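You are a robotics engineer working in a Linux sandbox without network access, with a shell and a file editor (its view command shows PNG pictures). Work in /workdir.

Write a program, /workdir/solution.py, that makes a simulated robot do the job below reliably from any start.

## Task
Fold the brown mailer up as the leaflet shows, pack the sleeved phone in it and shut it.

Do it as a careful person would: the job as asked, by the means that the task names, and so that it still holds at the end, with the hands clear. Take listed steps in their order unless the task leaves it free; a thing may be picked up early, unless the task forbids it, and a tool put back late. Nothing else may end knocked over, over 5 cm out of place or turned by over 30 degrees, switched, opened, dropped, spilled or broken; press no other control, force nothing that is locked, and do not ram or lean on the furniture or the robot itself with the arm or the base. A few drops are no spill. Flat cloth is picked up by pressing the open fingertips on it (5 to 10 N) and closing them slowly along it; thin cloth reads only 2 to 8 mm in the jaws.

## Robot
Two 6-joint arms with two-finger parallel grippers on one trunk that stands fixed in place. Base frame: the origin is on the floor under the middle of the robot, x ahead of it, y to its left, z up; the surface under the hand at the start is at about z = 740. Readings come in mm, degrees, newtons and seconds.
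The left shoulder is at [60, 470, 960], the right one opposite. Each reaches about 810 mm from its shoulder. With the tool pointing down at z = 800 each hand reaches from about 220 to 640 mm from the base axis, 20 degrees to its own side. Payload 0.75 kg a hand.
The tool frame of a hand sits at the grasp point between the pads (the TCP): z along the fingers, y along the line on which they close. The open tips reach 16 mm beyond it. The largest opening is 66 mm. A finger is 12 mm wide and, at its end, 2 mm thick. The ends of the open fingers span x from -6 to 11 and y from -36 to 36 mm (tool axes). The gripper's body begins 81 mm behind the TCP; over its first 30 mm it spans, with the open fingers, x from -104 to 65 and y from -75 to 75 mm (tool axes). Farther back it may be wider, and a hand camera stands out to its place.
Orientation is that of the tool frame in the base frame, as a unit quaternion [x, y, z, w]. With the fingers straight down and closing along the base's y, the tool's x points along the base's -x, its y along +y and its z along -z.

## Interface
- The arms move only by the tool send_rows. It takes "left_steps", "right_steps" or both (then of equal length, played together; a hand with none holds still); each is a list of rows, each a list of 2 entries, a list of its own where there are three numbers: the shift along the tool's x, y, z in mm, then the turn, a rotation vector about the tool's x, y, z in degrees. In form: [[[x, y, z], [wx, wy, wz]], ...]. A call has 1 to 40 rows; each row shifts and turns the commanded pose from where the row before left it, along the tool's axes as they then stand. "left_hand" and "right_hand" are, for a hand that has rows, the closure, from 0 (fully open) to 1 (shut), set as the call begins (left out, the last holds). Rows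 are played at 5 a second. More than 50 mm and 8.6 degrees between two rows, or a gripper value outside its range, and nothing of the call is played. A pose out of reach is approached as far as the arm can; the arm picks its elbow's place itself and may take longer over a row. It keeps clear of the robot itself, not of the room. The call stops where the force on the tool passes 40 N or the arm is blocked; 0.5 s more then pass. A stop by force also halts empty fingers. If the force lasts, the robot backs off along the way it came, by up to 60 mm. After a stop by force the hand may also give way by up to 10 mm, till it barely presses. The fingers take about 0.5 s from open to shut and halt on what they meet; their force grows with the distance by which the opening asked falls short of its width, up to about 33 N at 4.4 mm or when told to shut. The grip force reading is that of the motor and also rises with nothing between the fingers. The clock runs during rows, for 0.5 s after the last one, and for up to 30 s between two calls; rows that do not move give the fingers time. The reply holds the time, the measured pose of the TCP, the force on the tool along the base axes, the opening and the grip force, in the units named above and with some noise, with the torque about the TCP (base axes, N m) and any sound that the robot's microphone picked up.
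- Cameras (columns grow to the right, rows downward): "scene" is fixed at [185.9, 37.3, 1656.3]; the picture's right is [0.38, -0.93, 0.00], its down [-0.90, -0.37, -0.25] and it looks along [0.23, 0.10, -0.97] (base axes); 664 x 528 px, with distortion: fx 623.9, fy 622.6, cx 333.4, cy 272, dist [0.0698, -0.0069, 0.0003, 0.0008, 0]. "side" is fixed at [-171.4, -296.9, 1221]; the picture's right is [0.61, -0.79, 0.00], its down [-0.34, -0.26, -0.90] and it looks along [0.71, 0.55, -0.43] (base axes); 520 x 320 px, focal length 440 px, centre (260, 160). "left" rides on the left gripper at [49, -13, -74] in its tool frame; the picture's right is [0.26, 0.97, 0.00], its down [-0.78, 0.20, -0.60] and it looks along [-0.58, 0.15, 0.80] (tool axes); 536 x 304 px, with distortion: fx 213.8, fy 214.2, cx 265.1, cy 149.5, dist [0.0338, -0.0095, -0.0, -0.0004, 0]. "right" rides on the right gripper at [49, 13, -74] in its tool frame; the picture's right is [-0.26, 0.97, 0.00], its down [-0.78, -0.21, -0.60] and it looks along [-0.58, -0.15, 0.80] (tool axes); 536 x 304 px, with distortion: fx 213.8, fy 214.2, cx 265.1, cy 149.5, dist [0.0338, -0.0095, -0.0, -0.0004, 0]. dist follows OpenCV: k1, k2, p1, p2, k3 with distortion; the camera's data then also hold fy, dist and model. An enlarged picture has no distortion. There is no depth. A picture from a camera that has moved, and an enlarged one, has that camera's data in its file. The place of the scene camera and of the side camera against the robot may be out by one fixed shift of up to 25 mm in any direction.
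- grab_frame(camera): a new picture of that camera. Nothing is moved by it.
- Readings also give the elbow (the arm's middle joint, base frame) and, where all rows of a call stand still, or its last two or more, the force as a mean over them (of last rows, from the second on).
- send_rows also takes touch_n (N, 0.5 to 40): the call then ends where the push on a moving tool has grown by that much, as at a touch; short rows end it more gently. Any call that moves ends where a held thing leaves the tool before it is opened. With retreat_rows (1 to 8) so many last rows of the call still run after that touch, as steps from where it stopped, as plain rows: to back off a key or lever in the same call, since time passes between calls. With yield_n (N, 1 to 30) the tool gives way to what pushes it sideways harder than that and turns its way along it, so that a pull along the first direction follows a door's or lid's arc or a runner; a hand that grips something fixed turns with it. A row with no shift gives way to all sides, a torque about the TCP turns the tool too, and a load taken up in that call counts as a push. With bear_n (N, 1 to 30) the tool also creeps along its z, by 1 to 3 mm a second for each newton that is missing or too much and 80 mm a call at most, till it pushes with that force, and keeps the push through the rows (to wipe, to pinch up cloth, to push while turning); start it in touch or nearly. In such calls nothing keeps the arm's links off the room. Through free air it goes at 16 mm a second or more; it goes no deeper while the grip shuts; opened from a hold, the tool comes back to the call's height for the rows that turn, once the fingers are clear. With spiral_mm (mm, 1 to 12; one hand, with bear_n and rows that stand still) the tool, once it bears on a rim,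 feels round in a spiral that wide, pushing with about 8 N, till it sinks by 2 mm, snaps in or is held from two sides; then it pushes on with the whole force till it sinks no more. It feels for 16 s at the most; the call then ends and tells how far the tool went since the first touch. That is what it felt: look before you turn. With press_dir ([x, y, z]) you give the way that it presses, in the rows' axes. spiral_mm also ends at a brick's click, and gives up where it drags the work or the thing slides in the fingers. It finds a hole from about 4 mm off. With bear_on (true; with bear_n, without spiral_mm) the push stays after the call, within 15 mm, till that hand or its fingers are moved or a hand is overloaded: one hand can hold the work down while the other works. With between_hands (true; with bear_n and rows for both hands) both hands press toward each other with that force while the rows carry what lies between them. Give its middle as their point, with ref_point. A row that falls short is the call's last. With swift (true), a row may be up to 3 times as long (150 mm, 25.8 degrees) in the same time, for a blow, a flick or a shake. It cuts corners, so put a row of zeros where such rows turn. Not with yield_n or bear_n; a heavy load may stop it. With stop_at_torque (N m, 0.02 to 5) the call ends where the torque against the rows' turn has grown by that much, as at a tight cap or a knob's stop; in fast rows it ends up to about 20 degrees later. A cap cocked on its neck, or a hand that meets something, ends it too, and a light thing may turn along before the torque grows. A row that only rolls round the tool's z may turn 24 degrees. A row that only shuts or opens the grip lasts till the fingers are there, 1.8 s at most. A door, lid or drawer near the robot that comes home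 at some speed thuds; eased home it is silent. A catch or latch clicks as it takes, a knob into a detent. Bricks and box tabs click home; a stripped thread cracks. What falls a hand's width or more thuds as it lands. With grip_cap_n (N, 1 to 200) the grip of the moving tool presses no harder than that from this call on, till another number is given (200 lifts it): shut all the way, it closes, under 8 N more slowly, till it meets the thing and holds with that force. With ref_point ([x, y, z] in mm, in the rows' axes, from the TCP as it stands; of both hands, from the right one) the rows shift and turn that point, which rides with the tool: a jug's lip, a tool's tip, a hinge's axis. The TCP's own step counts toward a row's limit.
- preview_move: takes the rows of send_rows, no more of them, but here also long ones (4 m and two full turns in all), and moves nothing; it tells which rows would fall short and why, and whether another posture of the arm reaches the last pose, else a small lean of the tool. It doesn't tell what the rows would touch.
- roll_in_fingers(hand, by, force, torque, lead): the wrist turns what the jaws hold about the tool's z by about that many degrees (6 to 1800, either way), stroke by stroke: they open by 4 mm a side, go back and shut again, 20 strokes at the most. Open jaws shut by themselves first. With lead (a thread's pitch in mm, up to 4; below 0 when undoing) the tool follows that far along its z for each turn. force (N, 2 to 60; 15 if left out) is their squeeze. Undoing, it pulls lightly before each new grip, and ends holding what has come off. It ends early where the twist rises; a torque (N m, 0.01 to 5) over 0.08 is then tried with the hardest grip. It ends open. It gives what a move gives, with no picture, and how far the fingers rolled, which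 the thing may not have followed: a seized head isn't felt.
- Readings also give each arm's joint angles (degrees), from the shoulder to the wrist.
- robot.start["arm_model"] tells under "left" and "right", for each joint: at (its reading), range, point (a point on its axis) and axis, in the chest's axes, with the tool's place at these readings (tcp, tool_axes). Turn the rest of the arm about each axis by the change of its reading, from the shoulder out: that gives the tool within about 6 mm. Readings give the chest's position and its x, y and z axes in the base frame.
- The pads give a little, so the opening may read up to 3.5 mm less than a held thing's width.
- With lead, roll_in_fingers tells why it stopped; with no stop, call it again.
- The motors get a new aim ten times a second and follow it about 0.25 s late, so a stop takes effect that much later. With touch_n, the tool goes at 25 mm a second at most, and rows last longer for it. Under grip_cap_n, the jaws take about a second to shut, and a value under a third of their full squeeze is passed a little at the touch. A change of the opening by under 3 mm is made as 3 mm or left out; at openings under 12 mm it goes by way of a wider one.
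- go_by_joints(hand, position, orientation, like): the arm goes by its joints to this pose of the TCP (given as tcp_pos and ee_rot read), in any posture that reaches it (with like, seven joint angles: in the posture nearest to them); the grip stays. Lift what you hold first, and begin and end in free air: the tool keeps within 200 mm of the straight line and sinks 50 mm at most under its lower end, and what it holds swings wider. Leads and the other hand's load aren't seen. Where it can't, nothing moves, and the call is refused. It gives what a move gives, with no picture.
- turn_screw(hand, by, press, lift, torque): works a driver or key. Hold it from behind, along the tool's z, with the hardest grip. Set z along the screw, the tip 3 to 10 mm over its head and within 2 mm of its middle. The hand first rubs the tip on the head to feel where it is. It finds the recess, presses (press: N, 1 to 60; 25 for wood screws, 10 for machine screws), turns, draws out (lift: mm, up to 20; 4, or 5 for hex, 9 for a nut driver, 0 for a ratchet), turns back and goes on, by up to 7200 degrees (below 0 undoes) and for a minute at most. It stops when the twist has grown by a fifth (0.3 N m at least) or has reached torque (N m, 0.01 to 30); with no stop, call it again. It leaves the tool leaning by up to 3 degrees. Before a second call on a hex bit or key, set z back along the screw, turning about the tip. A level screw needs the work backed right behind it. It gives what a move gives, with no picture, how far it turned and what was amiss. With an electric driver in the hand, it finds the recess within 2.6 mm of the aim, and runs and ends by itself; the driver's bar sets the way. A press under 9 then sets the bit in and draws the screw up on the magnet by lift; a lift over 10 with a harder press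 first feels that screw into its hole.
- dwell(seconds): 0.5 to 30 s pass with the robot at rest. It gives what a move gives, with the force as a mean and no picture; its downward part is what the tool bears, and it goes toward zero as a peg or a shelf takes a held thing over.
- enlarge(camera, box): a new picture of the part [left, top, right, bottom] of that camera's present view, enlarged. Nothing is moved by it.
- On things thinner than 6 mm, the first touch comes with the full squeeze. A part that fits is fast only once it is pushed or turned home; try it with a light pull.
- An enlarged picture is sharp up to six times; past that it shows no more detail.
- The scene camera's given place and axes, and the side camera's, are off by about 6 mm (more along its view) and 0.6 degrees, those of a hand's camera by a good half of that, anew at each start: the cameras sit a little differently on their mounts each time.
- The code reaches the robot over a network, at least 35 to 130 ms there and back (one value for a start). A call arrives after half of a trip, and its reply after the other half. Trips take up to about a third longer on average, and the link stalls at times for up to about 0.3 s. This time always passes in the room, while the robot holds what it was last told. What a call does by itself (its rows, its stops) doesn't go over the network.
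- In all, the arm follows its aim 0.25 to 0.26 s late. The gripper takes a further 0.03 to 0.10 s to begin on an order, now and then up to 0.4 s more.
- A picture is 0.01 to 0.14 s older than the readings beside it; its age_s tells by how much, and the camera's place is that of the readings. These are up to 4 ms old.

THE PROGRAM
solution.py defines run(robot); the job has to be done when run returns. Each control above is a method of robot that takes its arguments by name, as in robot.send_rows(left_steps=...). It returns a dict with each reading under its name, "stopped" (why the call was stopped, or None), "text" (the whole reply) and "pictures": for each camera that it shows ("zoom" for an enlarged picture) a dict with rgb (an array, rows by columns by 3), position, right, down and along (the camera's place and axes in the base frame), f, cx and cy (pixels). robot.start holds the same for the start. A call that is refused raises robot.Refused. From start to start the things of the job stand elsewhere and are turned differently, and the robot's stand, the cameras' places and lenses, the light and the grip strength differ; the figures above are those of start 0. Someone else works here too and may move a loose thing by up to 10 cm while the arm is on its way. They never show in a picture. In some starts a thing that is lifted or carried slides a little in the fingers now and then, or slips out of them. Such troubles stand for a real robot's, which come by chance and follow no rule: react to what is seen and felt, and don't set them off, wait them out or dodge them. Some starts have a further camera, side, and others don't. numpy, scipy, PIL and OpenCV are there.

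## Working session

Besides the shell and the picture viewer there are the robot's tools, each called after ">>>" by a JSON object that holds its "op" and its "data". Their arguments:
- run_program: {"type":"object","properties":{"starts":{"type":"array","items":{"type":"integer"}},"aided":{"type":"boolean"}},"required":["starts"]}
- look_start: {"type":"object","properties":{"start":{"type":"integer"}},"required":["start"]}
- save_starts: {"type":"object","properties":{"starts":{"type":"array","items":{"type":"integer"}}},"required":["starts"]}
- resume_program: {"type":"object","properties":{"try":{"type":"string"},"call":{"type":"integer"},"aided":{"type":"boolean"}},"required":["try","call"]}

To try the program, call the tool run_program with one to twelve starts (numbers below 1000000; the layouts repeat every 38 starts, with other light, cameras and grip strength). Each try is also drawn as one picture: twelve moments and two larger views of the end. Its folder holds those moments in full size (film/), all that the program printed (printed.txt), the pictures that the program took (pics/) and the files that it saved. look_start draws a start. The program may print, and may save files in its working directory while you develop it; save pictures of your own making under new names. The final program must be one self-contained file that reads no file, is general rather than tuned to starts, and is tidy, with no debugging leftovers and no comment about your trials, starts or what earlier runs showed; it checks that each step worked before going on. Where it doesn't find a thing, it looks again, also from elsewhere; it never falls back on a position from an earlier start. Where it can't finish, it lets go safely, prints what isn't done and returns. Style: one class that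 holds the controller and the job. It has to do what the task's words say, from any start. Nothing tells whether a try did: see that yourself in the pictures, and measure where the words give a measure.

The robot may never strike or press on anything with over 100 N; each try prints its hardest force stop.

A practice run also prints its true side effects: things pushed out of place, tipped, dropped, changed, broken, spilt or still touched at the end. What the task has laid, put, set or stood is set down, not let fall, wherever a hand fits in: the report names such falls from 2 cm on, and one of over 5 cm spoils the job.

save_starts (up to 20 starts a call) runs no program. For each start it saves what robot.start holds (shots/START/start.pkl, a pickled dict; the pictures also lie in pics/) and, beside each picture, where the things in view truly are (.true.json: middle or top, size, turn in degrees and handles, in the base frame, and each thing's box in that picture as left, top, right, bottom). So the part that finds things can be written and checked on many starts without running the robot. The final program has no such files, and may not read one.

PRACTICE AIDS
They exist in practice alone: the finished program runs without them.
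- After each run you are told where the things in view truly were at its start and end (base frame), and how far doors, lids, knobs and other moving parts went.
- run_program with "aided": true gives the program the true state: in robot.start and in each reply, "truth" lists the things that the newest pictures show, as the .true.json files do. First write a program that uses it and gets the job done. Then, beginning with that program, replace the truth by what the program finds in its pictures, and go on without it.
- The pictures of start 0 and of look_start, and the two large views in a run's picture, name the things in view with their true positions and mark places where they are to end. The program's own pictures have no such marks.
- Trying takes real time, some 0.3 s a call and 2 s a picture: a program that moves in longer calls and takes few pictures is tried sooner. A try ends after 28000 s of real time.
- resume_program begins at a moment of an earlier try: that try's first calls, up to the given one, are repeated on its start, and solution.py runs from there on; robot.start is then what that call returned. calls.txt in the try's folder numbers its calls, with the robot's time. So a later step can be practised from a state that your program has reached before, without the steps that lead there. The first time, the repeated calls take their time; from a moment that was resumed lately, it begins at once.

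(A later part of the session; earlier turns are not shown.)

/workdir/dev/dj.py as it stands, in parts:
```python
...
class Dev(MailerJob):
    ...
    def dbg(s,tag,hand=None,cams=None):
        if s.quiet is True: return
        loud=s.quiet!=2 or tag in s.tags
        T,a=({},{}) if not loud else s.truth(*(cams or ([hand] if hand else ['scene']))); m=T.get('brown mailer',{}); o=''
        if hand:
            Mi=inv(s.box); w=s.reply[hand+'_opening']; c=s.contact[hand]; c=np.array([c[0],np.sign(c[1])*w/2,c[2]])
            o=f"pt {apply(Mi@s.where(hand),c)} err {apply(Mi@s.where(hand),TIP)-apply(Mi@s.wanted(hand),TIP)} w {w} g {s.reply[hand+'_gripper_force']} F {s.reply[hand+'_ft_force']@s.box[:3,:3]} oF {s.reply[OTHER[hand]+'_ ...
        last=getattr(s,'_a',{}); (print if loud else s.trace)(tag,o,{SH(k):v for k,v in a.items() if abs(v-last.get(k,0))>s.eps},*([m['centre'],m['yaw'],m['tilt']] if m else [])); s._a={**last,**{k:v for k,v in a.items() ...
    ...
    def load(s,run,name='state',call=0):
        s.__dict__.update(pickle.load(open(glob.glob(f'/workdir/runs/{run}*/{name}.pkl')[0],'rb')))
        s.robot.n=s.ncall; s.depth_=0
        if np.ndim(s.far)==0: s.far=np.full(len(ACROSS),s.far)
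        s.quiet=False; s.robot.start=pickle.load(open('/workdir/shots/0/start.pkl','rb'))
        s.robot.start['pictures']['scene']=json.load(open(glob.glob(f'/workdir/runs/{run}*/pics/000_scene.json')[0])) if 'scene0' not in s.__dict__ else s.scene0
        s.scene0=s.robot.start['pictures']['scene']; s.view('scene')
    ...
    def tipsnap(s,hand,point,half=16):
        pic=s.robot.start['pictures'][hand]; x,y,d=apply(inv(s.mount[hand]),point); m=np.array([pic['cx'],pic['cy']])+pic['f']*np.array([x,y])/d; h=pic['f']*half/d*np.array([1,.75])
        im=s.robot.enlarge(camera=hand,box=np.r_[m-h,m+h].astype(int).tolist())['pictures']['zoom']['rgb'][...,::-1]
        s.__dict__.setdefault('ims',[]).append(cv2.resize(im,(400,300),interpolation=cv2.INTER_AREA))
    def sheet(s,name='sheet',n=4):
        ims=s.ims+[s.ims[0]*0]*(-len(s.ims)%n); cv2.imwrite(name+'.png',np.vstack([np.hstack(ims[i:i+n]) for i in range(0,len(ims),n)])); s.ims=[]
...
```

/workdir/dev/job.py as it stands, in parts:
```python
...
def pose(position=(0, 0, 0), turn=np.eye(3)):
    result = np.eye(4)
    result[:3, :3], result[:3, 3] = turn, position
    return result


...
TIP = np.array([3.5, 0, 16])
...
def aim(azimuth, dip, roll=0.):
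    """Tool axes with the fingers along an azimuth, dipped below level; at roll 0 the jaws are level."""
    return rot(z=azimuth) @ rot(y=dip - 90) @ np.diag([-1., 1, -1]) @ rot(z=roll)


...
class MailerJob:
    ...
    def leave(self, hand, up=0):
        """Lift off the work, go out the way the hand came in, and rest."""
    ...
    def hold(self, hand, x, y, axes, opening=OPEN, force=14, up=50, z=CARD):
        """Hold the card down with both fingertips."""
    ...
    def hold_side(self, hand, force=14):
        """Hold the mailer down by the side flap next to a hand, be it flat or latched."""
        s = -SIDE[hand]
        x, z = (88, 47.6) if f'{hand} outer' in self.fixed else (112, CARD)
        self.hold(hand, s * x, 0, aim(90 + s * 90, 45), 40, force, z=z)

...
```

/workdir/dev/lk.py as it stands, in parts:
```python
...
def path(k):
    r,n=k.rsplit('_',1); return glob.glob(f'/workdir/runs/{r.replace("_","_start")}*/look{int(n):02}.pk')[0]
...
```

```bash
cd /workdir/runs; for d in 10[0-6]_* 09[7-9]_*; do [ -f $d/trace.txt ] && { echo $d $(grep -B0 -A1 "STEP lower the lid" $d/out.txt | grep LOOK | cut -c1-90 | tr '\n' ';') ; }; done
```

```text
100_start73
101_start73
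102_start73
104_start109
104_start76 LOOK29 0.95 [377. -9.] -88.9 e[ 0.6 -0.1] 0.1 lid 39 Rinner 90/85;
104_start77
104_start78 LOOK29 0.99 [371. -10.] -89.0 e[-0.2 -0.6] 0.1 lid 38 Rinner 90/85;
104_start79
104_start95 LOOK30 0.99 [371. -8.] -88.9 e[ 0.2 -0.2] 0.1 lid 37 Rinner 90/84;
105_start147
105_start80 LOOK29 0.99 [375. -10.] -89.8 e[0.7 0.3] -0.1 lid 39 Rinner 90/84;
105_start81 LOOK29 0.99 [365. -7.] -87.9 e[-0.9 0.6] 0.1 lid 38 Rinner 90/84;
105_start82 LOOK30 0.99 [376. -7.] -89.4 e[-0.2 0.8] -0.1 lid 37 Rinner 90/84;
105_start83 LOOK28 1.00 [367. -7.] -87.9 e[0.3 0.8] -0.2 lid 38 Rinner 90/84;
105_start84 LOOK30 0.99 [368. -11.] -90.8 e[ 0.4 -0.1] 0.2 lid 39 Rinner 90/84;
106_start117
106_start119
106_start120
106_start122
106_start133
106_start185
097_start67 LOOK27 0.99 [384. -10.] -88.8 e[-0.4 0.4] 0.2 lid 38 Rinner 90/84;
097_start68 LOOK26 0.99 [381. -9.] -88.0 e[0. 1.1] 0.1 lid 39 Ltop 90/80 Linner 90/99 Rinner 90/85;
097_start69 LOOK27 0.99 [377. -8.] -89.5 e[-0.4 0.7] -0.2 lid 37;
097_start70 LOOK27 0.98 [372. -9.] -89.6 e[0.2 0.4] 0.4 lid 39 tuck 51/54 Rinner 90/85;
097_start71
097_start72 LOOK27 0.99 [373. -8.] -88.4 e[0.9 0.8] 0.0 lid 39;
097_start73 LOOK27 0.96 [258. 2.] -99.1 e[1.1 0.2] -0.0 lid 5 Ltop 90/80 Linner 90/99 Rwing 86/96;
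097_start74 LOOK27 0.99 [384. -11.] -90.4 e[-0.2 -0.3] 0.4 lid 38 tuck 48/50 Linner 90/85;
097_start75 LOOK27 0.99 [379. -9.] -89.3 e[0.7 0.9] 0.2 lid 38 tuck 49/52 Ltop 90/81 Linner 90/98 Rin;
098_start71
099_start71grep: 100_start73/out.txt: No such file or directory
grep: 101_start73/out.txt: No such file or directory
grep: 102_start73/out.txt: No such file or directory
grep: 098_start71/out.txt: No such file or directory
grep: 099_start71/out.txt: No such file or directory
```

```bash
cd /workdir/runs; for d in 104_* 105_* 097_start73 108_start161; do [ -f $d/trace.txt ] && { echo $d $(grep -B2 "STEP lower the lid 0" $d/out.txt | grep LOOK | cut -c1-90 | tr '\n' ';') ; grep -A6 "STEP lower the lid 0" $d/trace.txt | tail -6| cut -c1-100; }; done; cd /workdir/dev; (python3 rr.py 108_start153 2>&1 | tail -5 & python3 rr.py 108_start223 2>&1 | tail -5; wait)
```

```text
104_start109
104_start76 LOOK27 0.94 [369. -9.] -89.6 e[ 1. -0.5] 0.1 Rinner 90/85;LOOK28 0.95 [375. -8.] -88.3 e[ 0.9 -0.4] 0.5 lid -2 tuck 50/51 Rinner 90/85;
958 bend pt [ -1.1  38.3 153.5] err [-1.2 -5.7 -3.1] w 18.0 g 0.1 F [ 3.3 -0.8 12.7] oF [ 0.7 -0.7  
959 bend pt [ -1.    8.6 146.8] err [-1.1 -7.2 -4.9] w 17.7 g 0.1 F [-9.1  6.4  4.1] oF [-0.2 -0.8 -
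960 bend pt [  1.2  -8.3 138.7] err [ 0.4 -3.1 -3. ] w 17.7 g 0.1 F [-8.4  7.5  2.8] oF [-0.9 -0.8  
961 bend pt [  1.  -24.8 125.1] err [ 1.1 -0.5 -1.3] w 17.7 g 0.1 F [-5.7  4.4  2.3] oF [-0.7 -0.5  
962 bend pt [  0.9 -41.6 105. ] err [ 1.8 -0.9 -1.7] w 17.7 g 0.1 F [-6.8  4.4  1.3] oF [-0.1 -0.2  
963 bend pt [  0.4 -53.3  81.2] err [ 1.9 -2.1 -4.6] w 17.7 g 0.2 F [-1.6 -0.1  4.4] oF [ 1.1 -1.5  
104_start77
104_start78 LOOK27 0.98 [366. -9.] -90.2 e[ 0.2 -0.9] 0.2 Rinner 90/85;LOOK28 0.98 [369. -9.] -88.8 e[ 0.2 -0.6] 0.3 lid -1 tuck 47 Rinner 90/85;
909 bend pt [ -0.9  35.3 153.5] err [-1.  -7.3 -3.5] w 18.2 g 0.4 F [ 4.9 -5.3 10.4] oF [-0.2 -0.8  
910 bend pt [ -0.9   8.3 147.8] err [-1.1 -6.3 -3.9] w 17.9 g 0.0 F [-8.9  6.8  4.7] oF [-0.4  0.6 -
911 bend pt [  0.8 -10.4 138.5] err [ 0.1 -3.7 -2.6] w 17.9 g 0.0 F [-7.7  4.9  2.6] oF [-0.4 -0.2  
912 bend pt [  1.  -27.3 125.3] err [ 0.9 -2.6 -0.7] w 17.9 g 0.0 F [-8.2  5.4  2. ] oF [-0.7 -0.5  
913 bend pt [  0.6 -41.9 105.9] err [ 1.2 -2.2 -0.4] w 17.9 g 0.3 F [-5.   4.   1.4] oF [ 0.1 -0.9  
914 bend pt [  0.3 -52.5  82.4] err [ 1.3 -2.2 -2.5] w 17.9 g 0.4 F [-1.2  1.   4.2] oF [-0.3  0.7 -
104_start79 LOOK30 0.98 [371. -14.] -90.2 e[0.2 0. ] 0.1 tuck 45/56 Rinner 90/84;LOOK31 0.98 [386. -16.] -90.3 e[ 0.5 -0.1] 0.0 lid -1 tuck 47/55 Rinner 90/84;
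1044 STEP move the mailer 0
1049 gripped pt [-31.2 -53.7  23. ] err [-1.2 -0.4 -2.4] w 2.3 g 17.0 F [-5.  -3.2  2.8] oF [ 0.8 -0
1063 bend pt [ -0.1  38.3 149.8] err [-0.2 -7.8 -7.3] w 17.9 g 0.6 F [ 0.5 -0.9  9.3] oF [-0.9 -2.9 
1064 bend pt [  0.2  12.3 146.2] err [ 0.2 -6.3 -6.6] w 17.5 g 0.1 F [-8.5  6.7  3.3] oF [-0.3 -1.3 
1065 bend pt [  1.7  -3.8 142.4] err [ 1.8 -1.3 -3. ] w 17.9 g 0.4 F [-7.8  7.1  2.8] oF [-0.4 -2.  
1066 bend pt [  0.4 -25.8 126.2] err [ 1.8  0.6 -0.1] w 17.9 g 1.2 F [-4.8  5.1  3. ] oF [-0.2 -1.9 
104_start95 LOOK28 0.95 [368. -7.] -89.8 e[ 0.6 -0.7] 0.3 Rinner 90/84;LOOK29 0.98 [369. -7.] -88.6 e[ 0.5 -0.4] 0.1 lid -0 tuck 49 Rinner 90/84;
958 bend pt [ -0.7  36.8 151.9] err [-0.7 -5.7 -4.7] w 18.4 g 0.3 F [ 0.1 -0.6 10.1] oF [-0.3 -0.2 -
959 bend pt [ -0.6   8.6 146. ] err [-0.6 -6.5 -5.4] w 18.2 g 0.0 F [-10.2   6.9   5. ] oF [-0.7  0.
960 bend pt [  1.3  -8.1 138.6] err [ 0.9 -2.5 -3.4] w 18.2 g 0.0 F [-9.3  6.5  3.7] oF [-0.5  1.   
961 bend pt [  1.5 -25.  125.2] err [ 2.  -0.6 -1.9] w 18.4 g 0.5 F [-7.7  6.4  2.1] oF [ 0.1 -0.7  
962 bend pt [  0.5 -41.1 106.3] err [ 2.  -1.1 -1.9] w 18.4 g 0.2 F [-7.3  4.8  2.9] oF [-0.4 -0.8  
963 bend pt [ -0.6 -51.3  86.1] err [ 1.3 -1.  -1.3] w 18.4 g 0.5 F [-1.7  0.5  5.1] oF [-0.1 -0.9  
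105_start147
105_start80 LOOK27 0.97 [368. -8.] -89.8 e[ 0.5 -0.2] -0.2 Rinner 90/84;LOOK28 0.98 [380. -9.] -88.9 e[0.3 0.1] 0.1 lid 0 tuck 46 Rinner 90/84;
937 bend pt [ -1.   35.1 152.1] err [-1.  -4.2 -4.6] w 17.6 g 0.2 F [-1.8  2.9 10.5] oF [-0.1 -0.5 -
938 bend pt [  2.1   6.5 143. ] err [ 2.  -5.5 -8. ] w 17.6 g 0.0 F [-9.4  8.1  2.5] oF [ 0.2 -0.1 -
939 bend pt [  1.7  -9.3 138.1] err [ 3.1 -0.2 -4.8] w 17.6 g 0.0 F [-7.7  7.8  2.6] oF [-0.3 -1.  -
940 bend pt [  1.1 -27.4 124.7] err [ 3.7  1.2 -2.6] w 17.6 g 0.1 F [-8.   6.7  1.7] oF [-0.3 -0.2  
941 bend pt [ -0.8 -43.4 105.6] err [ 2.6  0.5 -2.1] w 17.6 g 0.1 F [-7.6  5.4  0.9] oF [-0.6 -0.9 -
942 bend pt [ -0.5 -55.1  82.7] err [ 2.3 -1.5 -3.6] w 17.6 g 0.0 F [ 1.  -0.7  3.1] oF [-0.1 -0.2  
105_start81 LOOK28 0.96 [365. -5.] -87.5 e[-0.6 0.3] 0.3 lid -0 tuck 46 Rinner 90/84;
951 bend pt [ -1.1  36.6 152.3] err [-1.2 -6.4 -4.7] w 18.0 g 0.7 F [-2.1  2.6 11.4] oF [-0.1 -1.4 -
952 bend pt [ -0.3   9.9 144.3] err [-0.4 -5.5 -7.7] w 17.7 g 0.1 F [-9.3  8.6  4. ] oF [-0.9 -1.3  
953 bend pt [  3.   -6.5 138. ] err [ 2.8 -0.4 -6.2] w 17.7 g 0.1 F [-8.   8.   1.5] oF [0.  0.2 1. 
954 bend pt [  1.3 -25.2 127.5] err [ 3.2  0.7 -2.6] w 17.7 g 0.1 F [-7.4  6.3  1.5] oF [-0.  -1.   
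955 bend pt [  0.1 -41.8 107.4] err [ 2.9 -0.3 -2.3] w 17.7 g 0.2 F [-5.4  4.   2. ] oF [-1.  -1.4  
956 bend pt [ -0.7 -53.   85.7] err [ 2.1 -1.7 -2.9] w 17.7 g 0.3 F [-1.2  1.3  4.5] oF [-0.4 -1.1  
105_start82 LOOK28 0.99 [370. -8.] -89.8 e[0.1 0.4] 0.0 Rinner 90/84;LOOK29 0.99 [375. -6.] -89.2 e[-0. 0.3] 0.1 lid -0 tuck 49 Rinner 90/84;
978 bend pt [ -1.2  35.6 150.7] err [-1.2 -6.8 -6. ] w 18.3 g 0.7 F [-4.   3.5 12.9] oF [-0.3 -1.1  
979 bend pt [ -1.    8.7 147.2] err [-1.1 -6.1 -4.2] w 18.0 g 0.0 F [-9.7  7.8  4.3] oF [-1.  -0.1  
980 bend pt [  1.   -7.  140.1] err [ 0.2 -1.  -1.1] w 18.0 g 0.5 F [-8.1  6.1  4.4] oF [ 0.5 -0.7 -
981 bend pt [  0.4 -25.8 125.3] err [0.3 0.1 0.2] w 18.3 g 0.8 F [-5.7  4.8  3.4] oF [ 0.8 -1.  -0.6
982 bend pt [  0.7 -43.1 105.6] err [ 1.  -2.  -0.3] w 18.0 g 0.4 F [-7.1  5.3  1.7] oF [ 0.4 -1.  -
983 bend pt [ -0.1 -53.3  83.3] err [ 0.6 -3.3 -2.1] w 18.0 g 0.0 F [-2.2  1.4  4.6] oF [-0.2 -0.3  
105_start83 LOOK27 1.00 [362. -7.] -88.4 e[0.5 1.1] -0.2 lid 1 tuck 47 Rinner 90/84;
927 bend pt [ -0.8  37.8 155.9] err [-0.8 -4.3 -0.8] w 18.0 g 0.7 F [ 3.1  1.1 13.1] oF [-0.2  0.5  
928 bend pt [ -0.8   8.9 149.2] err [-0.9 -4.9 -1.8] w 18.0 g 0.1 F [-10.1   7.2   6.3] oF [-0.1 -1.
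929 bend pt [ -0.4  -6.6 141.3] err [-1.  -3.  -0.3] w 18.0 g 0.3 F [-8.1  5.7  6. ] oF [ 0.5 -1.2  
930 bend pt [ -0.4 -24.4 127.6] err [-1.3 -2.2  1.2] w 18.3 g 1.4 F [-7.2  3.4  4.9] oF [-0.4 -0.6 -
931 bend pt [  1.2 -40.  105.8] err [ 0.  -2.6 -1.2] w 18.0 g 0.4 F [-7.4  5.2  2.6] oF [ 0.4 -0.  -
932 bend pt [  0.9 -48.4  87. ] err [ 0.5 -0.3 -0.6] w 18.0 g 0.1 F [-2.1  0.4  5.2] oF [ 0.1 -0.4 -
105_start84 LOOK28 0.96 [368. -8.] -89.9 e[ 0.3 -0.3] 0.1 Rinner 90/84;LOOK29 0.97 [375. -8.] -89.2 e[ 0.6 -0.1] 0.1 lid 0 tuck 46 Rinner 90/84;
988 bend pt [ -1.2  34.3 151.3] err [-1.3 -5.6 -5.5] w 17.8 g 0.8 F [-2.4  3.7 11.2] oF [ 0.9  0.3 -
989 bend pt [  1.3   7.9 143.4] err [ 1.3 -4.5 -7.8] w 17.8 g 0.1 F [-9.8  8.6  2.7] oF [ 1.2 -1.1  
990 bend pt [  2.   -9.9 138.3] err [ 3.  -0.5 -4.8] w 17.8 g 0.0 F [-8.3  7.4  3.2] oF [-0.1 -0.2  
991 bend pt [  0.1 -27.9 124.7] err [ 2.4  0.5 -2.9] w 17.8 g 0.1 F [-7.2  6.8  2.8] oF [-0.6 -0.9  
992 bend pt [ -0.3 -43.5 106.3] err [ 2.  -0.1 -1.7] w 17.8 g 0.4 F [-6.6  5.2  1.7] oF [-0.  -0.2  
993 bend pt [ -0.  -55.6  83.2] err [ 2.1 -2.6 -3.2] w 17.8 g 0.1 F [-2.4  1.4  4. ] oF [ 0.2 -0.8  
097_start73 LOOK25 0.98 [370. -11.] -89.9 e[0.5 0.5] 0.2 Ltop 90/80 Linner 90/99 Rwing 88/96;LOOK26 0.98 [373. -9.] -89.2 e[0.6 0.3] 0.4 lid 1 tuck 49 Ltop 90/80 Linner 90/99 Rwing 8;
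918 bend pt [  4.3  10.8 139.3] err [  4.3  -3.6 -11.8] w 18.1 g 0.0 F [-8.3  9.4  0.5] oF [-0.8 -0.
919 bend pt [  0.2  -8.5 140.2] err [ 3.2 -0.4 -6. ] w 18.5 g 0.1 F [-7.8  7.6  2.2] oF [-0.3 -0.7  
920 bend pt [ -1.4 -25.4 129. ] err [ 1.8  1.  -1.1] w 18.1 g 0.0 F [-7.   6.7  2.2] oF [ 0.2 -0.5  
921 bend pt [  0.4 -41.1 104.1] err [ 2.6  0.4 -4.4] w 18.1 g 0.1 F [-7.9  5.5 -0.8] oF [ 0.2 -0.1 -
922 bend pt [  0.1 -52.7  87.5] err [ 2.6 -1.  -2.2] w 18.5 g 0.0 F [-0.9  3.2  4.1] oF [-0.1 -0.8  
923 held pt [  0.6 -54.4  84.3] err [ 3.1 -2.8 -5.3] w 18.5 g 0.0 F [0.3 1.  3. ] oF [ 0.1 -0.7 -0.4
108_start161 LOOK28 0.99 [371. -7.] -90.0 ;LOOK29 0.98 [374. -7.] -89.2 lid -1 tuck 50;
965 bend pt [ -1.9  36.3 152.5] err [-1.9 -5.3 -4. ] w 18.7 g 0.7 F [-1.1  1.6 12.5] oF [ 0.3 -0.  -
966 bend pt [ -1.6   7.6 146. ] err [-1.6 -6.1 -5.2] w 18.5 g 0.1 F [-10.4   7.9   4.4] oF [-0.6 -0.
967 bend pt [  2.1  -9.7 138.6] err [ 0.9 -2.1 -2.7] w 18.5 g 0.0 F [-8.6  6.7  2.4] oF [0.4 0.4 0.7
968 bend pt [  1.9 -26.9 123.7] err [ 2.2 -0.4 -1.9] w 18.7 g 0.7 F [-6.2  5.1  2.5] oF [-0.9 -0.9 -
969 bend pt [  0.6 -42.7 104.8] err [ 2.2 -0.7 -1.7] w 18.5 g 0.1 F [-7.4  4.6  1.1] oF [-1.5 -0.5  
970 bend pt [  0.2 -54.4  82.4] err [ 2.3 -2.2 -3. ] w 18.5 g 0.7 F [-0.6  1.1  4. ] oF [-0.4  0.   
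['STEP lay the blank ready 1', 'STEP lay the blank ready 2', 'STEP lay the blank ready 3'] 121
1035 calls; differing 0 []
['STEP lay the blank ready 1', 'STEP lift the front wall 1', 'STEP lift the front wall 2', 'STEP lift the front wall 3'] 134
1084 calls; differing 0 []
```

```bash
cd /workdir/runs/108_start153; grep -B3 -A14 "STEP lift the front wall 0" out.txt | grep -v ^adjust | cut -c1-160; grep -A26 "STEP lift the front wall 0" trace.txt | cut -c1-130; cd /workdir/dev; cat dry.py | head -60; cat > /workdir/solution.py <<'E'
import sys; sys.path.insert(0,'/workdir/dev')
from dj import *
def run(robot):
    j=Dev(robot); j.load('108_start161','latch_the_left_side_wall'); j.eps=.3
    j.dbg('start',None,['scene','left'])
    hand='left'; s=-1
    j.hold_side(hand,20); j.dbg('old press',hand); j.tipsnap(hand,TIP,40); j.leave(hand,10); j.dbg('after',None)
    j.hold(hand, s*81, 0, aim(90+s*90,32), 40, 20, z=46); j.dbg('new press',hand); j.tipsnap(hand,TIP,40); j.leave(hand,10); j.dbg('after',None)
    j.sheet(n=2)
E
```

```text
lay the blank ready: once more
STEP lay the blank ready 1
STEP lift the front wall 0
LOOK1 1.00 [342.   9.] -0.7  front 5
lift the front wall: once more
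STEP lift the front wall 1
STOP stopped in row 3 (right hand): the force on the tool passed its limit 
lift the front wall: stopped in row 3 (right hand): the force on the tool passed its limit at 40 N (the readings are from after the stop); the commanded pose is
LOOK2 1.00 [342.   9.] -0.8  front 5
lift the front wall: once more
STEP lift the front wall 2
STOP stopped in row 5 (right hand): the force on the tool passed its limit 
lift the front wall: stopped in row 5 (right hand): the force on the tool passed its limit at 40 N (the readings are from after the stop); the commanded pose is
LOOK3 1.00 [342.   8.] -0.9  front 5
lift the front wall: once more
STEP lift the front wall 3
LOOK4 0.99 [343.  15.] -0.9  front 18
174 STEP lift the front wall 0
180 pressed pt [-45.1 -50.4   2.1] err [ 0.2 -0.3 -0.1] w 55.7 g 0.1 F [ 5.   4.9 22.3] oF [-0.6  1.1  0.5] {}
184 pinched pt [-46.3 -54.1   2. ] err [-0.8 -1.1  0.1] w 49.9 g 8.9 F [-1.4 -5.9 21.4] oF [-0.2  0.   0.5] {}
185 lifted pt [-46.  -53.7   2.1] err [-0.6 -3.8  0.1] w 49.9 g 9.1 F [ -4.5 -12.4  21.9] oF [-0.3 -0.4  0. ] {}
186 lifted pt [-46.  -53.    2.5] err [-0.6  4.7 -2.8] w 33.1 g 0.0 F [-0.4 -4.1 17.5] oF [-0.7  0.9  0.5] {}
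187 held pt [-46.  -53.    2.6] err [-0.6  4.8 -2.8] w 32.9 g 0.0 F [-0.9 -3.  18.6] oF [0.  0.2 0.5] {}
197 LOOK 1
197 DUMP l1 197
197 STEP lift the front wall 1
203 pressed pt [-45.1 -51.9   2.1] err [ 0.3 -0.3 -0. ] w 55.9 g 0.1 F [ 4.1  6.  22.3] oF [ 0.6  1.  -0.5] {}
214 LOOK 2
214 DUMP l2 214
214 STEP lift the front wall 2
220 pressed pt [-46.8 -51.1   2. ] err [ 0.3 -0.3 -0.1] w 55.2 g 0.0 F [ 2.2  3.  23.6] oF [-0.1 -0.2  0.6] {}
231 LOOK 3
231 DUMP l3 231
231 STEP lift the front wall 3
237 pressed pt [-45.3 -50.9   2.1] err [ 0.4 -0.3 -0.1] w 55.4 g 0.1 F [ 3.4  4.3 24.2] oF [ 0.3 -0.3 -0.5] {}
241 pinched pt [-46.2 -55.1   2.3] err [-0.5 -0.6  0.5] w 47.6 g 9.0 F [-0.7 -6.7 23.8] oF [0.4 0.4 0. ] {}
242 lifted pt [-46.1 -55.    2.1] err [-0.4 -4.5  0.1] w 47.4 g 8.9 F [ -3.1 -12.7  24. ] oF [-0.4 -0.3  0.4] {}
243 lifted pt [-45.4 -52.9   2.4] err [ 0.3 -1.9 -0.1] w 46.2 g 8.9 F [ -4.3 -16.4  23.7] oF [ 0.5 -0.3 -1. ] {}
245 lifted pt [-45.3 -51.5   2.8] err [ 0.3 -0.5  0.1] w 45.8 g 9.0 F [ -5.  -17.2  25.1] oF [ 0.3 -0.2  0.5] {}
246 held pt [-45.2 -50.4   2.6] err [ 0.4  0.6 -0.1] w 45.8 g 9.1 F [ -2.3 -12.   25.1] oF [ 0.8  0.9 -0.9] {}
256 LOOK 4
256 DUMP l4 256
256 DUMP lift_the_front_wall 256
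256 STEP lift the tuck flap 0
"""offline dry run: reach and clearances"""
from dj import *
from scipy.spatial import cKDTree
def _loft(secs,step):
    P=[]
    for (s0,*a),(s1,*b) in zip(secs,secs[1:]):
        for t in np.linspace(0,1,max(2,int((s1-s0)/step)+1)):
            x0,x1,y0,y1=np.array(a)*(1-t)+np.array(b)*t; z=16-(s0+(s1-s0)*t)
            xs=np.linspace(x0,x1,max(2,int((x1-x0)/step)+1)); ys=np.linspace(y0,y1,max(2,int((y1-y0)/step)+1))
            P+=[(x,y,z) for i,x in enumerate(xs) for j,y in enumerate(ys) if t in(0,1) or i in(0,len(xs)-1) or j in(0,len(ys)-1)]
    return np.array(P)
FING=_loft([(0,-2.5,9.5,0,2),(52,-20,17,3.2,25),(80,-30,22,5,31),(97,-30,25,5,31)],4)
def _body(g):
    return np.vstack([_loft(s,9) for s in ([(97,-35,25,-75,75),(125,-35,25,-75,75)],[(125,-30,30,-30,30),(216,-30,30,-30,30)],[(105,-104,-60,-23,23),(160,-104,-60,-23,23)],
      [(130,-60,-30,-15,15),(170,-60,-30,-15,15)],[(90,42,65,-13*g-12,-13*g+12),(115,25,65,-13*g-12,-13*g+12)])])
BODY={h:_body(SIDE[h]) for h in HANDS}
def fingers(w): return np.vstack([FING+[0,w/2,0],(FING+[0,w/2,0])*[1,-1,1]])
def poly_dist(P,o):
    a=np.array(o,float); b=np.roll(a,-1,0); e=b-a; keep=(e*e).sum(1)>1e-9; a=a[keep]; e=e[keep]; b=b[keep]
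    d=P[:,None,:2]-a; t=np.clip((d*e).sum(2)/(e*e).sum(1),0,1); r=np.linalg.norm(d-t[...,None]*e,axis=2).min(1)
    y=P[:,None,1]; ins=(((a[:,1]>y)!=(b[:,1]>y))&(d[...,0]<e[:,0]*d[...,1]/np.where(e[:,1]==0,1e-9,e[:,1]))).sum(1)%2==1
    return np.hypot(np.where(ins,0,r),np.maximum(0,abs(P[:,2]-1.4)-1.4))
def panels_dist(P,F,skip=(),far=30):
    best=(far,'')
    for n,(_,_,_,o) in PANELS.items():
        if n in skip: continue
        L=apply(inv(F[n]),P); o=np.array(o); m=(abs(L[:,2])<best[0]+3)&(L[:,:2]>o.min(0)-best[0]).all(1)&(L[:,:2]<o.max(0)+best[0]).all(1)
        if m.any():
            d=poly_dist(L[m],o).min()
            if d<best[0]: best=(d,n)
    return best
def cloud(h,M,w):
    f=fingers(w); b=apply(M,BODY[h])
    try:
        q=joints_for(h,M); F=links(h,q); arm=np.linspace(F[2][:3,3],F[4][:3,3],16); b=np.vstack([b,arm-[0,0,25],arm+[0,25,0],arm-[0,25,0]])
    except Trouble: q=None
    return apply(M,f[f[:,2]<10]),b,q
def report(h,M,w,box,ang,skip=()):
    F=panel_frames(box,ang); f,b,q=cloud(h,M,w); A=np.vstack([f,b])
    flat=tuple(n for n in PANELS if F[n][2,2]>.999 and abs(F[n][2,3]-TABLE)<2)
    slab=np.hypot(np.maximum(0,A[:,0]-170),np.maximum(0,np.maximum(A[:,2]-833,785-A[:,2]))).min()
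    return dict(f=panels_dist(f,F,tuple(skip)+flat),b=panels_dist(b,F),tab=b[:,2].min()-740,slab=slab,q=q,xmax=A[:,0].max())
def apart(Ml,wl,Mr,wr):
    a=np.vstack(cloud('left',Ml,wl)[:2]); b=np.vstack(cloud('right',Mr,wr)[:2]); return cKDTree(a).query(b,distance_upper_bound=99)[0].min().clip(0,99)
def show(r): return f"fing {r['f'][0]:.0f} {SH(r['f'][1])} body {r['b'][0]:.0f} {SH(r['b'][1])} tab {r['tab']:.0f} slab {r['slab']:.0f} xmax {r['xmax']:.0f} q {None if r['q'] is None else np.round(r['q']).astype(int).tolist()}"
class Dry(Dev):
    skip=(); quiet=True; every=2
    def __init__(s,box,angle={}):
        s._g={h:joints_for(h,s.rest_pose(h)) for h in HANDS}; s.goal={}
        class R: Refused=KeyError; start={h+'_opening':66 for h in HANDS}
        super().__init__(R); s.box=box; s.angle.update(angle); s.worst={}; s.rows=0
    def read_pose(s,h): return tool_pose(h,s.goal.get(h,s._g[h]))
    def commands(s,h,path,forces=None):
        o=OTHER[h]
        for q in list(path)[::-s.every]:
            M=tool_pose(h,q); r=report(h,M,s.opening[h],s.box,s.angle,s.skip)
            for k,v in (('fing',r['f']),('body',r['b']),('tab',(r['tab'],'')),('slab',(r['slab'],'')),('leaf',((lambda A:(np.interp(A[:,1],ACROSS,s.far)+.58*(A[:,2]-740)-A[:,0]).min())(np.vstack(cloud(h,M,s.opening[h])[:2])),'')),('lee',(leeway(q),f'j{1+np.argmin(np.minimum(q-JOINT_RANGE[:,0],JOINT_RANGE[:,1]-q))}')),
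                ('hands',(apart(*((M,s.opening[h],s.wanted(o),s.opening[o]) if h=='left' else (s.wanted(o),s.opening[o],M,s.opening[h]))),''))):
                if k not in s.worst or v[0]<s.worst[k][0]: s.worst[k]=(v[0],h[0]+':'+SH(v[1]))
        s.rows+=len(path); return super().commands(h,path,forces)
```

>>> {"op": "resume_program", "data": {"try": "108_start161", "call": 792, "aided": true}}

```text
start 161: the program ran to its end; ended at 1620 s after 32 calls; force stops 0; side effects: rb tray was pushed out of place; picture: runs/109_start161/film.png
truly, at the start (base frame, mm): brown mailer middle [490.0, 187.0, 741.0], turned -11.0 degrees; sleeved phone middle [485.0, -127.0, 756.0], turned 99.0 degrees; brown mailer inside top [490.0, 191.0, 743.0], turned -11.0 degrees; brown mailer left back ear middle [394.0, 283.0, 741.0], turned to 0.0 degrees (shut 90.0, open 0.0); brown mailer left outer wall middle [376.0, 210.0, 741.0], turned to 0.0 degrees (shut 90.0, open 0.0); brown mailer left wall top middle [351.0, 215.0, 741.0], turned to 0.0 degrees (shut 90.0, open 0.0); brown mailer left lid wing middle [424.0, 357.0, 741.0], turned to 0.0 degrees (shut 90.0, open 0.0); brown mailer left inner wall middle [326.0, 220.0, 741.0], turned to 0.0 degrees (shut 90.0, open 0.0); brown mailer back wall middle [505.0, 262.0, 741.0], turned to -0.0 degrees (shut 90.0, open 0.0); brown mailer lid middle [520.0, 335.0, 741.0], turned to -0.0 degrees (shut 90.0, open 0.0); brown mailer left front ear middle [364.0, 135.0, 741.0], turned to -0.0 degrees (shut 90.0, open 0.0); brown mailer front wall middle [475.0, 112.0, 741.0], turned to 0.0 degrees (shut 90.0, open 0.0); brown mailer tuck flap middle [534.0, 405.0, 741.0], turned to -0.0 degrees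 (shut 90.0, open 0.0); brown mailer right back ear middle [615.0, 238.0, 741.0], turned to 0.0 degrees (shut 90.0, open 0.0); brown mailer right lid wing middle [616.0, 318.0, 741.0], turned to 0.0 degrees (shut 90.0, open 0.0); blue parts tray middle [485.0, -127.0, 745.0], turned 99.0 degrees
truly, at the end (base frame, mm): brown mailer middle [348.0, -2.0, 742.0], turned -89.0 degrees; sleeved phone middle [403.0, -299.0, 756.0], turned 98.0 degrees; brown mailer inside top [352.0, -2.0, 743.0], turned -89.0 degrees; blue parts tray middle [403.0, -298.0, 745.0], turned 98.0 degrees; brown mailer right lid wing middle [403.0, -99.0, 841.0], turned to 0.2 degrees (shut 90.0, open 0.0); brown mailer left lid wing middle [400.0, 96.0, 841.0], turned to -1.0 degrees (shut 90.0, open 0.0); brown mailer right wall top middle [349.0, -93.0, 786.0], turned to 95.0 degrees (shut 90.0, open 0.0); brown mailer right front ear middle [318.0, -93.0, 763.0], turned to 89.5 degrees (shut 90.0, open 0.0); brown mailer left wall top middle [346.0, 88.0, 786.0], turned to 95.1 degrees (shut 90.0, open 0.0); brown mailer right outer wall middle [349.0, -96.0, 764.0], turned to 89.4 degrees (shut 90.0, open 0.0); brown mailer left front ear middle [315.0, 87.0, 763.0], turned to 89.5 degrees (shut 90.0, open 0.0); brown mailer right inner wall middle [349.0, -89.0, 764.0], turned to 85.1 degrees (shut 90.0, open 0.0); brown mailer left outer wall middle [346.0, 91.0, 764.0], turned to 89.4 degrees (shut 90.0, open 0.0); brown mailer left inner wall middle [346.0, 85.0, 764.0], turned to 85.4 degrees (shut 90.0, open 0.0); brown mailer right back ear middle [380.0, -92.0, 762.0], turned to 89.5 degrees (shut 90.0, open 0.0); brown mailer left back ear middle [377.0, 88.0, 762.0], turned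 to 89.5 degrees (shut 90.0, open 0.0)
truly, parts that move: brown mailer left back ear turns from 90 (shut) to 0 (open) degrees: 0 at the start, -24.9 to 144.4 on the way, 89.5 at the end; brown mailer left outer wall turns from 90 (shut) to 0 (open) degrees: 0 at the start, -0.3 to 91.5 on the way, 89.4 at the end; brown mailer left wall top turns from 90 (shut) to 0 (open) degrees: 0 at the start, -0.4 to 98.4 on the way, 95.1 at the end; brown mailer left lid wing turns from 90 (shut) to 0 (open) degrees: 0 at the start, -1.1 to 0.2 on the way, -1 at the end; brown mailer left inner wall turns from 90 (shut) to 0 (open) degrees: 0 at the start, 0 to 109.6 on the way, 85.4 at the end; brown mailer back wall turns from 90 (shut) to 0 (open) degrees: -0 at the start, -0.1 to 146.7 on the way, 90.6 at the end; brown mailer lid turns from 90 (shut) to 0 (open) degrees: -0 at the start, -0.7 to 13.1 on the way, -0.7 at the end; brown mailer left front ear turns from 90 (shut) to 0 (open) degrees: -0 at the start, -27.9 to 147.4 on the way, 89.5 at the end
start  {'Lwing': -1.0, 'Rtop': 95.2, 'Rfe': 89.4, 'Ltop': 80.8, 'Router': 89.4, 'Lfe': 89.5, 'Rinner': 85.1, 'Louter': 89.4, 'Linner': 98.1, 'Rbe': 89.5, 'Lbe': 89.5} [349.0, -3.0, 742.0] -89.0 0
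old press pt [-110.6   -1.4   -0.2] err [ 0.1  0.1 -0.5] w 39.6 g 0.0 F [-2.  -4.9 22.8] oF [ 1.5 -0.6  1.2] {'front': 89.4, 'back': 90.6, 'lid': -0.7, 'tuck': 17.8} [349.0, -3.0, 742.0] -89.0 0
after  {} [349.0, -3.0, 742.0] -89.0 0
new press pt [-78.9  -1.9  44.3] err [ 0.1  0.1 -0.1] w 39.8 g 0.0 F [ 0.6 -0.6 24.4] oF [ 0.5 -0.8  0.8] {'Ltop': 95.1, 'Linner': 85.4} [349.0, -3.0, 742.0] -89.0 0
after  {} [348.0, -2.0, 742.0] -89.0 0
```

```bash
cd /workdir/runs/108_start153; python3 - <<'E'
import pickle,sys,numpy as np
sys.path.insert(0,'/workdir/dev')
from dj import *
f=open('rec.pk','rb'); pickle.load(f); i=0
while i<247:
    n,k,r=pickle.load(f); i+=1
    if n=='send_rows' and (179<i<188 or 202<i<208 or 219<i<225 or 236<i<244):
        M=pose(r['right_tcp_pos'],Rotation.from_quat(r['right_ee_rot']).as_matrix())
        print(i,len(k['right_steps']),np.sum(k['right_steps'],0).ravel().round(1),r['right_tcp_pos'],r['right_ft_force'],r['right_opening'],(r['stopped'] or '')[:18],r['right_joint angles'])
E
cd /workdir/runs; grep -h -A5 "STEP lift the front wall" 10[4-8]_*/trace.txt | grep "pressed\|pinched\|lifted" | cut -c1-110 | awk 'NR%4!=0' | head -50
```

```text
180 4 [  6.8 -10.6  16.    2.5   1.4  -0.2] [301.6, -81.6, 758.3] [5.0, 4.9, 22.3] 55.7  [58.4, 39.9, 0.0, 90.5, -0.7, 52.3, 58.2]
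181 7 [ -3.3   1.2 -15.7 -10.8  -0.9  -0.1] [300.2, -84.8, 758.0] [4.0, 6.2, 10.9] 55.2  [56.1, 36.1, 0.0, 98.5, 6.6, 41.3, 50.2]
182 6 [ 2.1 -2.2 15.   6.   0.7  0.1] [300.8, -84.1, 756.6] [-1.2, -3.2, 18.7] 55.2  [57.3, 37.9, 0.0, 94.9, 2.5, 46.3, 54.5]
183 2 [-0.1  0.1 -0.3  0.4 -0.   0. ] [300.8, -84.0, 756.4] [-1.3, -2.8, 17.6] 55.2  [57.4, 38.1, 0.0, 94.5, 2.1, 46.8, 55.0]
184 9 [ 2.1  1.3  2.4 -0.   0.1 -0.1] [300.3, -83.3, 756.1] [-1.4, -5.9, 21.4] 49.9  [57.5, 38.2, 0.0, 94.3, 2.2, 46.9, 55.2]
185 11 [-0.7  4.5 -2.   2.8 -0.1  0.1] [300.7, -82.2, 757.9] [-4.5, -12.4, 21.9] 49.9  [58.3, 39.5, 0.0, 91.2, -0.2, 51.4, 57.7]
186 35 [ -1.7   9.4 -11.6  18.9  -0.1   0.4] [301.4, -67.1, 764.4] [-0.4, -4.1, 17.5] 33.1  [62.8, 51.5, 0.0, 68.1, -8.9, 79.3, 65.3]
203 4 [  6.5 -12.3  16.3   2.8   1.4  -0.3] [300.1, -77.4, 758.4] [4.2, 5.9, 22.3] 55.9  [58.9, 40.3, 0.0, 89.5, -0.9, 53.0, 59.5]
204 7 [ -3.2   1.1 -15.7 -11.   -0.8   0. ] [298.6, -81.3, 758.4] [6.1, 8.8, 10.6] 55.0  [56.6, 36.2, 0.0, 98.3, 6.6, 40.9, 51.5]
205 7 [ 2.  -2.  14.6  6.7  0.7  0.1] [299.4, -79.7, 756.2] [-2.1, -5.3, 18.9] 55.2  [57.8, 38.6, 0.0, 93.5, 2.1, 47.5, 56.3]
206 2 [-0.  0. -0.  0. -0.  0.] [299.5, -79.6, 756.2] [-2.3, -5.3, 18.4] 55.2  [57.8, 38.7, 0.0, 93.4, 2.1, 47.6, 56.3]
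207 9 [ 2.   1.3  2.4 -0.1  0.1 -0.1] [298.9, -77.4, 756.1] [-0.1, -0.2, 2.5] 48.1 stopped in row 3 ( [57.9, 38.7, 0.0, 93.4, 2.4, 47.1, 56.3]
220 4 [  8.2 -11.2  16.3   2.8   1.5  -0.3] [298.7, -76.5, 758.3] [2.2, 3.0, 23.6] 55.2  [59.0, 40.4, 0.0, 89.4, -0.7, 53.2, 59.5]
221 7 [ -3.1   1.  -15.7 -11.   -1.    0.1] [297.3, -80.4, 758.1] [5.6, 8.4, 8.7] 54.7  [56.8, 36.4, 0.0, 98.0, 6.4, 41.4, 51.8]
222 6 [ 2.1 -2.2 14.9  6.3  0.7  0.1] [298.1, -79.0, 756.3] [-2.8, -4.0, 18.5] 55.0  [57.9, 38.5, 0.0, 93.7, 2.4, 47.2, 56.2]
223 2 [-0.   0.1 -0.1  0.2 -0.   0. ] [298.1, -79.0, 756.3] [-2.0, -3.6, 18.7] 55.2  [57.9, 38.5, 0.0, 93.7, 2.3, 47.2, 56.2]
224 9 [ 2.   1.2  2.4 -0.1  0.1 -0.1] [297.6, -77.4, 756.1] [0.6, 1.0, 4.8] 47.6 stopped in row 5 ( [58.2, 38.6, 0.0, 93.5, 2.1, 47.1, 56.9]
237 4 [  6.7 -11.1  16.2   2.6   1.4  -0.3] [300.1, -77.5, 758.3] [3.5, 4.2, 24.2] 55.4  [58.8, 40.2, 0.0, 89.7, -0.8, 52.7, 59.6]
238 7 [ -3.1   1.1 -15.8 -10.9  -0.8   0.1] [298.7, -81.2, 758.0] [6.1, 8.6, 10.2] 54.7  [56.7, 36.3, 0.0, 98.0, 6.2, 41.3, 52.1]
239 6 [ 2.1 -2.2 15.   6.1  0.7  0.1] [299.2, -80.3, 756.5] [-2.7, -3.3, 18.2] 55.0  [57.7, 38.4, 0.0, 93.9, 2.4, 47.0, 56.1]
240 2 [-0.   0.1 -0.1  0.2 -0.   0. ] [299.2, -80.2, 756.5] [-2.1, -3.6, 18.9] 55.0  [57.7, 38.5, 0.0, 93.9, 2.4, 47.0, 56.1]
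241 9 [ 2.   1.2  2.4 -0.   0.1 -0.1] [298.9, -78.7, 756.4] [-0.8, -6.7, 23.8] 47.6  [57.9, 38.5, 0.0, 93.8, 2.0, 46.9, 56.8]
242 11 [-0.7  5.7 -2.   2.8 -0.1  0.1] [299.2, -77.8, 757.7] [-3.3, -12.7, 24.0] 47.4  [58.6, 39.9, 0.0, 90.6, 0.0, 51.4, 58.9]
243 35 [ -1.7   9.5 -11.3  18.9  -0.1   0.4] [300.7, -68.4, 766.6] [-4.6, -16.3, 23.7] 46.2  [62.7, 51.6, 0.0, 67.7, -8.6, 80.4, 66.1]
227 pressed pt [-45.5 -51.1   2.4] err [-0.2 -0.1 -0.3] w 56.1 g 0.6 F [ 3.8  7.  21.7] oF [0.4 1.1 0.7] {}
231 pinched pt [-46.7 -56.2   2.2] err [-1.4 -1.1 -0.1] w 47.9 g 9.4 F [ -2.3 -10.   20.3] oF [-0.1 -0.6  0.8]
232 lifted pt [-45.8 -53.7   2.2] err [-0.3 -2.6 -0.3] w 47.9 g 8.8 F [ -4.6 -17.3  23.5] oF [-0.3  0.7  0.5] 
250 pressed pt [-46.2 -51.6   2.4] err [-0.2 -0.  -0.3] w 55.8 g 0.8 F [-1.  -2.9 18.7] oF [-0.5 -0.4 -0.1] {}
254 pinched pt [-47.5 -60.    2.4] err [-1.4 -2.4  0. ] w 43.9 g 8.6 F [ 5.4  8.9 10.9] oF [0.4 0.7 0. ] {}
255 lifted pt [-46.9 -55.4   2.2] err [-0.8 -3.3 -0.5] w 42.8 g 9.4 F [ -4.3 -14.2  21.4] oF [-0.6 -0.8 -0.2] 
273 pressed pt [-46.2 -50.3   2.3] err [-0.2 -0.2 -0.2] w 56.4 g 1.1 F [ 0.3 -3.  18.3] oF [-0.9 -0.4 -0.5] {}
277 pinched pt [-47.3 -53.9   2.3] err [-1.2  0.6  0. ] w 47.6 g 9.1 F [ 3.7  6.5 23.3] oF [-0.3 -0.2 -0.1] {}
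278 lifted pt [-47.  -52.9   2.2] err [-0.9 -2.5 -0.2] w 47.3 g 8.3 F [ -4.3 -17.7  24.2] oF [-0.8  0.4  0.5] 
296 pressed pt [-48.8 -49.9   2.4] err [-0.3 -0.4 -0.2] w 56.4 g 1.1 F [-1.1 -4.2 19.1] oF [ 0.1  0.4 -0.3] {}
300 pinched pt [-49.9 -53.4   2.4] err [-1.4  0.1  0.1] w 48.3 g 8.8 F [ 4.1  3.8 24.1] oF [ 0.1 -0.6  0.7] {}
301 lifted pt [-49.4 -52.4   2.2] err [-0.8 -2.4 -0.2] w 47.9 g 8.9 F [ -3.1 -11.4  24.5] oF [-0.5 -0.2  0.7] 
320 pressed pt [-46.5 -50.9   2.4] err [ 0.  0. -0.] w 56.1 g 0.5 F [-0.4 -2.7 19.2] oF [ 0.3 -0.8  0.2] {}
324 pinched pt [-47.5 -55.2   2.4] err [-0.9  0.5  0.3] w 46.6 g 9.6 F [-1.1 -6.8 19.2] oF [ 0.5  0.1 -0.1] {}
325 lifted pt [-47.2 -54.5   2.3] err [-0.6 -3.4  0.1] w 46.6 g 8.9 F [ -4.6 -17.8  24.9] oF [-0.1 -0.3  0.5] 
343 pressed pt [-46.6 -50.6   2.5] err [-0.1  0.2 -0.2] w 56.1 g 0.8 F [ 2.7  7.3 20.7] oF [-0.1 -0.9  0.6] {}
347 pinched pt [-47.8 -55.9   2.3] err [-1.3 -0.3  0.1] w 46.6 g 8.6 F [ 0.8  0.  22.3] oF [-0.3 -1.   1.1] {}
348 lifted pt [-47.5 -54.4   2.4] err [-0.9 -3.3 -0.1] w 46.2 g 8.6 F [ -4.5 -16.8  22.2] oF [-0.1 -0.5  0.3] 
188 pressed pt [-46.2 -53.9   2.6] err [ 0.2 -0.4 -0. ] w 56.1 g 0.5 F [ 4.8  6.7 20.3] oF [-0.5  0.4  0.2] {}
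192 pinched pt [-47.9 -62.5   2.4] err [-1.4 -2.5  0.3] w 43.2 g 9.0 F [ 3.9  1.6 21.3] oF [-0.5  1.1  1. ] {}
193 lifted pt [-47.1 -58.    2.4] err [-0.6 -4.2  0.1] w 42.8 g 9.6 F [ -4.8 -13.9  23.3] oF [0.1 0.9 1. ] {}
196 lifted pt [-46.  -53.7   3.1] err [0.6 0.2 0.3] w 42.5 g 8.3 F [ -6.6 -17.9  25.6] oF [0.1 0.6 0.2] {}
183 pressed pt [-45.2 -49.8   3.1] err [ 0.2 -0.4 -0. ] w 55.4 g 0.1 F [ 2.8  1.9 23.3] oF [-0.2  0.5  0.2] {}
187 pinched pt [-46.5 -53.5   3. ] err [-1.1 -3.1  0.3] w 53.3 g 8.5 F [-0.1 -3.7 27.2] oF [-0.2 -0.4  0.4] {}
189 lifted pt [-46.2 -53.    3.5] err [-0.8 -2.  -0.2] w 49.3 g 8.2 F [ -6.7 -16.1  24.4] oF [ 0.1 -0.   0.4] 
191 lifted pt [-45.7 -52.    4. ] err [-0.3 -0.8 -0.2] w 48.4 g 8.1 F [ -5.  -13.   25.1] oF [-0.3  0.3  0. ] 
154 pressed pt [-45.7 -50.4   2.7] err [ 0.1 -0.3 -0.1] w 56.0 g 0.3 F [ 3.5  3.9 22.4] oF [-1.8  0.7  0.2] {}
159 lifted pt [-46.2 -55.2   2.4] err [-0.1 -4.8 -0.2] w 42.6 g 8.2 F [ -4.3 -16.7  25.5] oF [0.3 0.2 0.7] {}
160 lifted pt [-45.6 -52.3   3.2] err [ 0.5 -1.9  0.3] w 42.6 g 10.0 F [ -3.9 -14.4  24.4] oF [-0.1  1.5  0.7]
162 lifted pt [-45.  -50.5   3.4] err [ 1.  -0.1  0.2] w 42.3 g 8.7 F [ -5.8 -17.7  24.6] oF [-0.8  0.3 -0.2] 
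232 pinched pt [-48.3 -58.3   2.6] err [-1.8 -2.7  0.1] w 45.6 g 10.0 F [ 1.   0.9 12.6] oF [-0.8  0.1  0.1] {
233 lifted pt [-47.2 -54.7   2.8] err [-0.7 -3.9  0. ] w 44.8 g 9.0 F [ -5.2 -13.1  23.1] oF [-0.1 -0.  -0.4] 
247 pressed pt [-47.2 -50.9   2.9] err [ 0.3  0.4 -0.3] w 55.9 g 0.1 F [ 2.8  3.6 22.8] oF [-0.7  0.4  0.2] {}
252 lifted pt [-49.  -56.1   3. ] err [-1.3 -4.6  0.1] w 44.1 g 9.0 F [ -4.7 -15.   23.9] oF [ 0.5 -0.5  1.5] 
253 lifted pt [-47.9 -53.3   3.2] err [-0.1 -1.2 -0.2] w 42.9 g 9.9 F [ -5.7 -16.2  23.7] oF [ 0.1 -0.   0.1] 
255 lifted pt [-47.5 -52.1   2.8] err [ 0.2 -0.1 -0.8] w 42.9 g 9.6 F [ -4.  -14.9  24.2] oF [0.2 0.3 0.3] {}
185 pinched pt [-47.  -57.9   1. ] err [-1.2 -0.8  0.1] w 44.8 g 8.8 F [ 0.  -1.8 19.1] oF [-0.9  0.1 -0.3] {}
186 lifted pt [-46.9 -56.3   1.2] err [-1.  -4.8 -0. ] w 44.6 g 8.8 F [ -4.4 -13.8  23.6] oF [-0.2  0.5 -0.6] 
187 lifted pt [-46.4 -54.4   1.7] err [-0.4 -2.5  0.1] w 43.9 g 8.7 F [ -4.7 -16.1  23.8] oF [-1.6  0.2  0.7] 
227 pressed pt [-46.3 -49.3   2.4] err [-0.1  0.2 -0.3] w 55.8 g 0.0 F [ 3.7 -4.3 23. ] oF [-2.3  0.1  0.6] {}
231 pinched pt [-46.4 -50.7   2.6] err [-0.1  2.4  0.2] w 48.6 g 8.8 F [ 2.8 -9.4 10.3] oF [-1.4  0.   0.4] {}
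232 lifted pt [-47.4 -48.5   2.6] err [-1.2  1.5 -0.2] w 47.3 g 9.2 F [ 4.1 -9.8 10.9] oF [-1.6  0.6  1.2] {}
250 pressed pt [-45.  -50.4   2.4] err [-0.1  0.1 -0.3] w 55.8 g 0.1 F [ 3.9 -2.3 23.6] oF [-1.   0.1  0.3] {}
254 pinched pt [-45.6 -53.1   2.4] err [-0.5  2.2  0. ] w 46.2 g 7.9 F [ 4.4 -9.4 10.9] oF [-1.4  0.   0.1] {}
255 lifted pt [-46.8 -49.8   2.3] err [-1.8  1.8 -0.4] w 43.9 g 8.7 F [ 5.3 -9.5 11.4] oF [-0.4 -0.4 -0.1] {}
258 lifted pt [-47.9 -48.4   3.5] err [-3.   3.9 -0.3] w 41.8 g 9.8 F [ 1.9 -6.  13.3] oF [-0.2 -0.1  0.1] {}
182 pressed pt [-46.1 -49.3   1.4] err [ 0.  -0.  -0.3] w 56.0 g 0.0 F [ 1.9  1.5 22.4] oF [-0.6  0.2 -0.6] {}
186 pinched pt [-47.1 -52.4   1.6] err [-0.9  0.1  0.1] w 49.6 g 9.2 F [ 0.3 -3.5 22.4] oF [0.2 0.4 0.8] {}
188 lifted pt [-46.9 -51.5   2.1] err [-0.6 -1.6  0.1] w 48.4 g 9.4 F [ -5.9 -15.9  24.1] oF [-0.1  0.2  0.1] 
190 lifted pt [-46.4 -50.7   2.4] err [-0.1 -0.6  0.1] w 47.6 g 8.7 F [ -5.5 -19.   25.3] oF [-0.1 -0.7 -0.1] 
```

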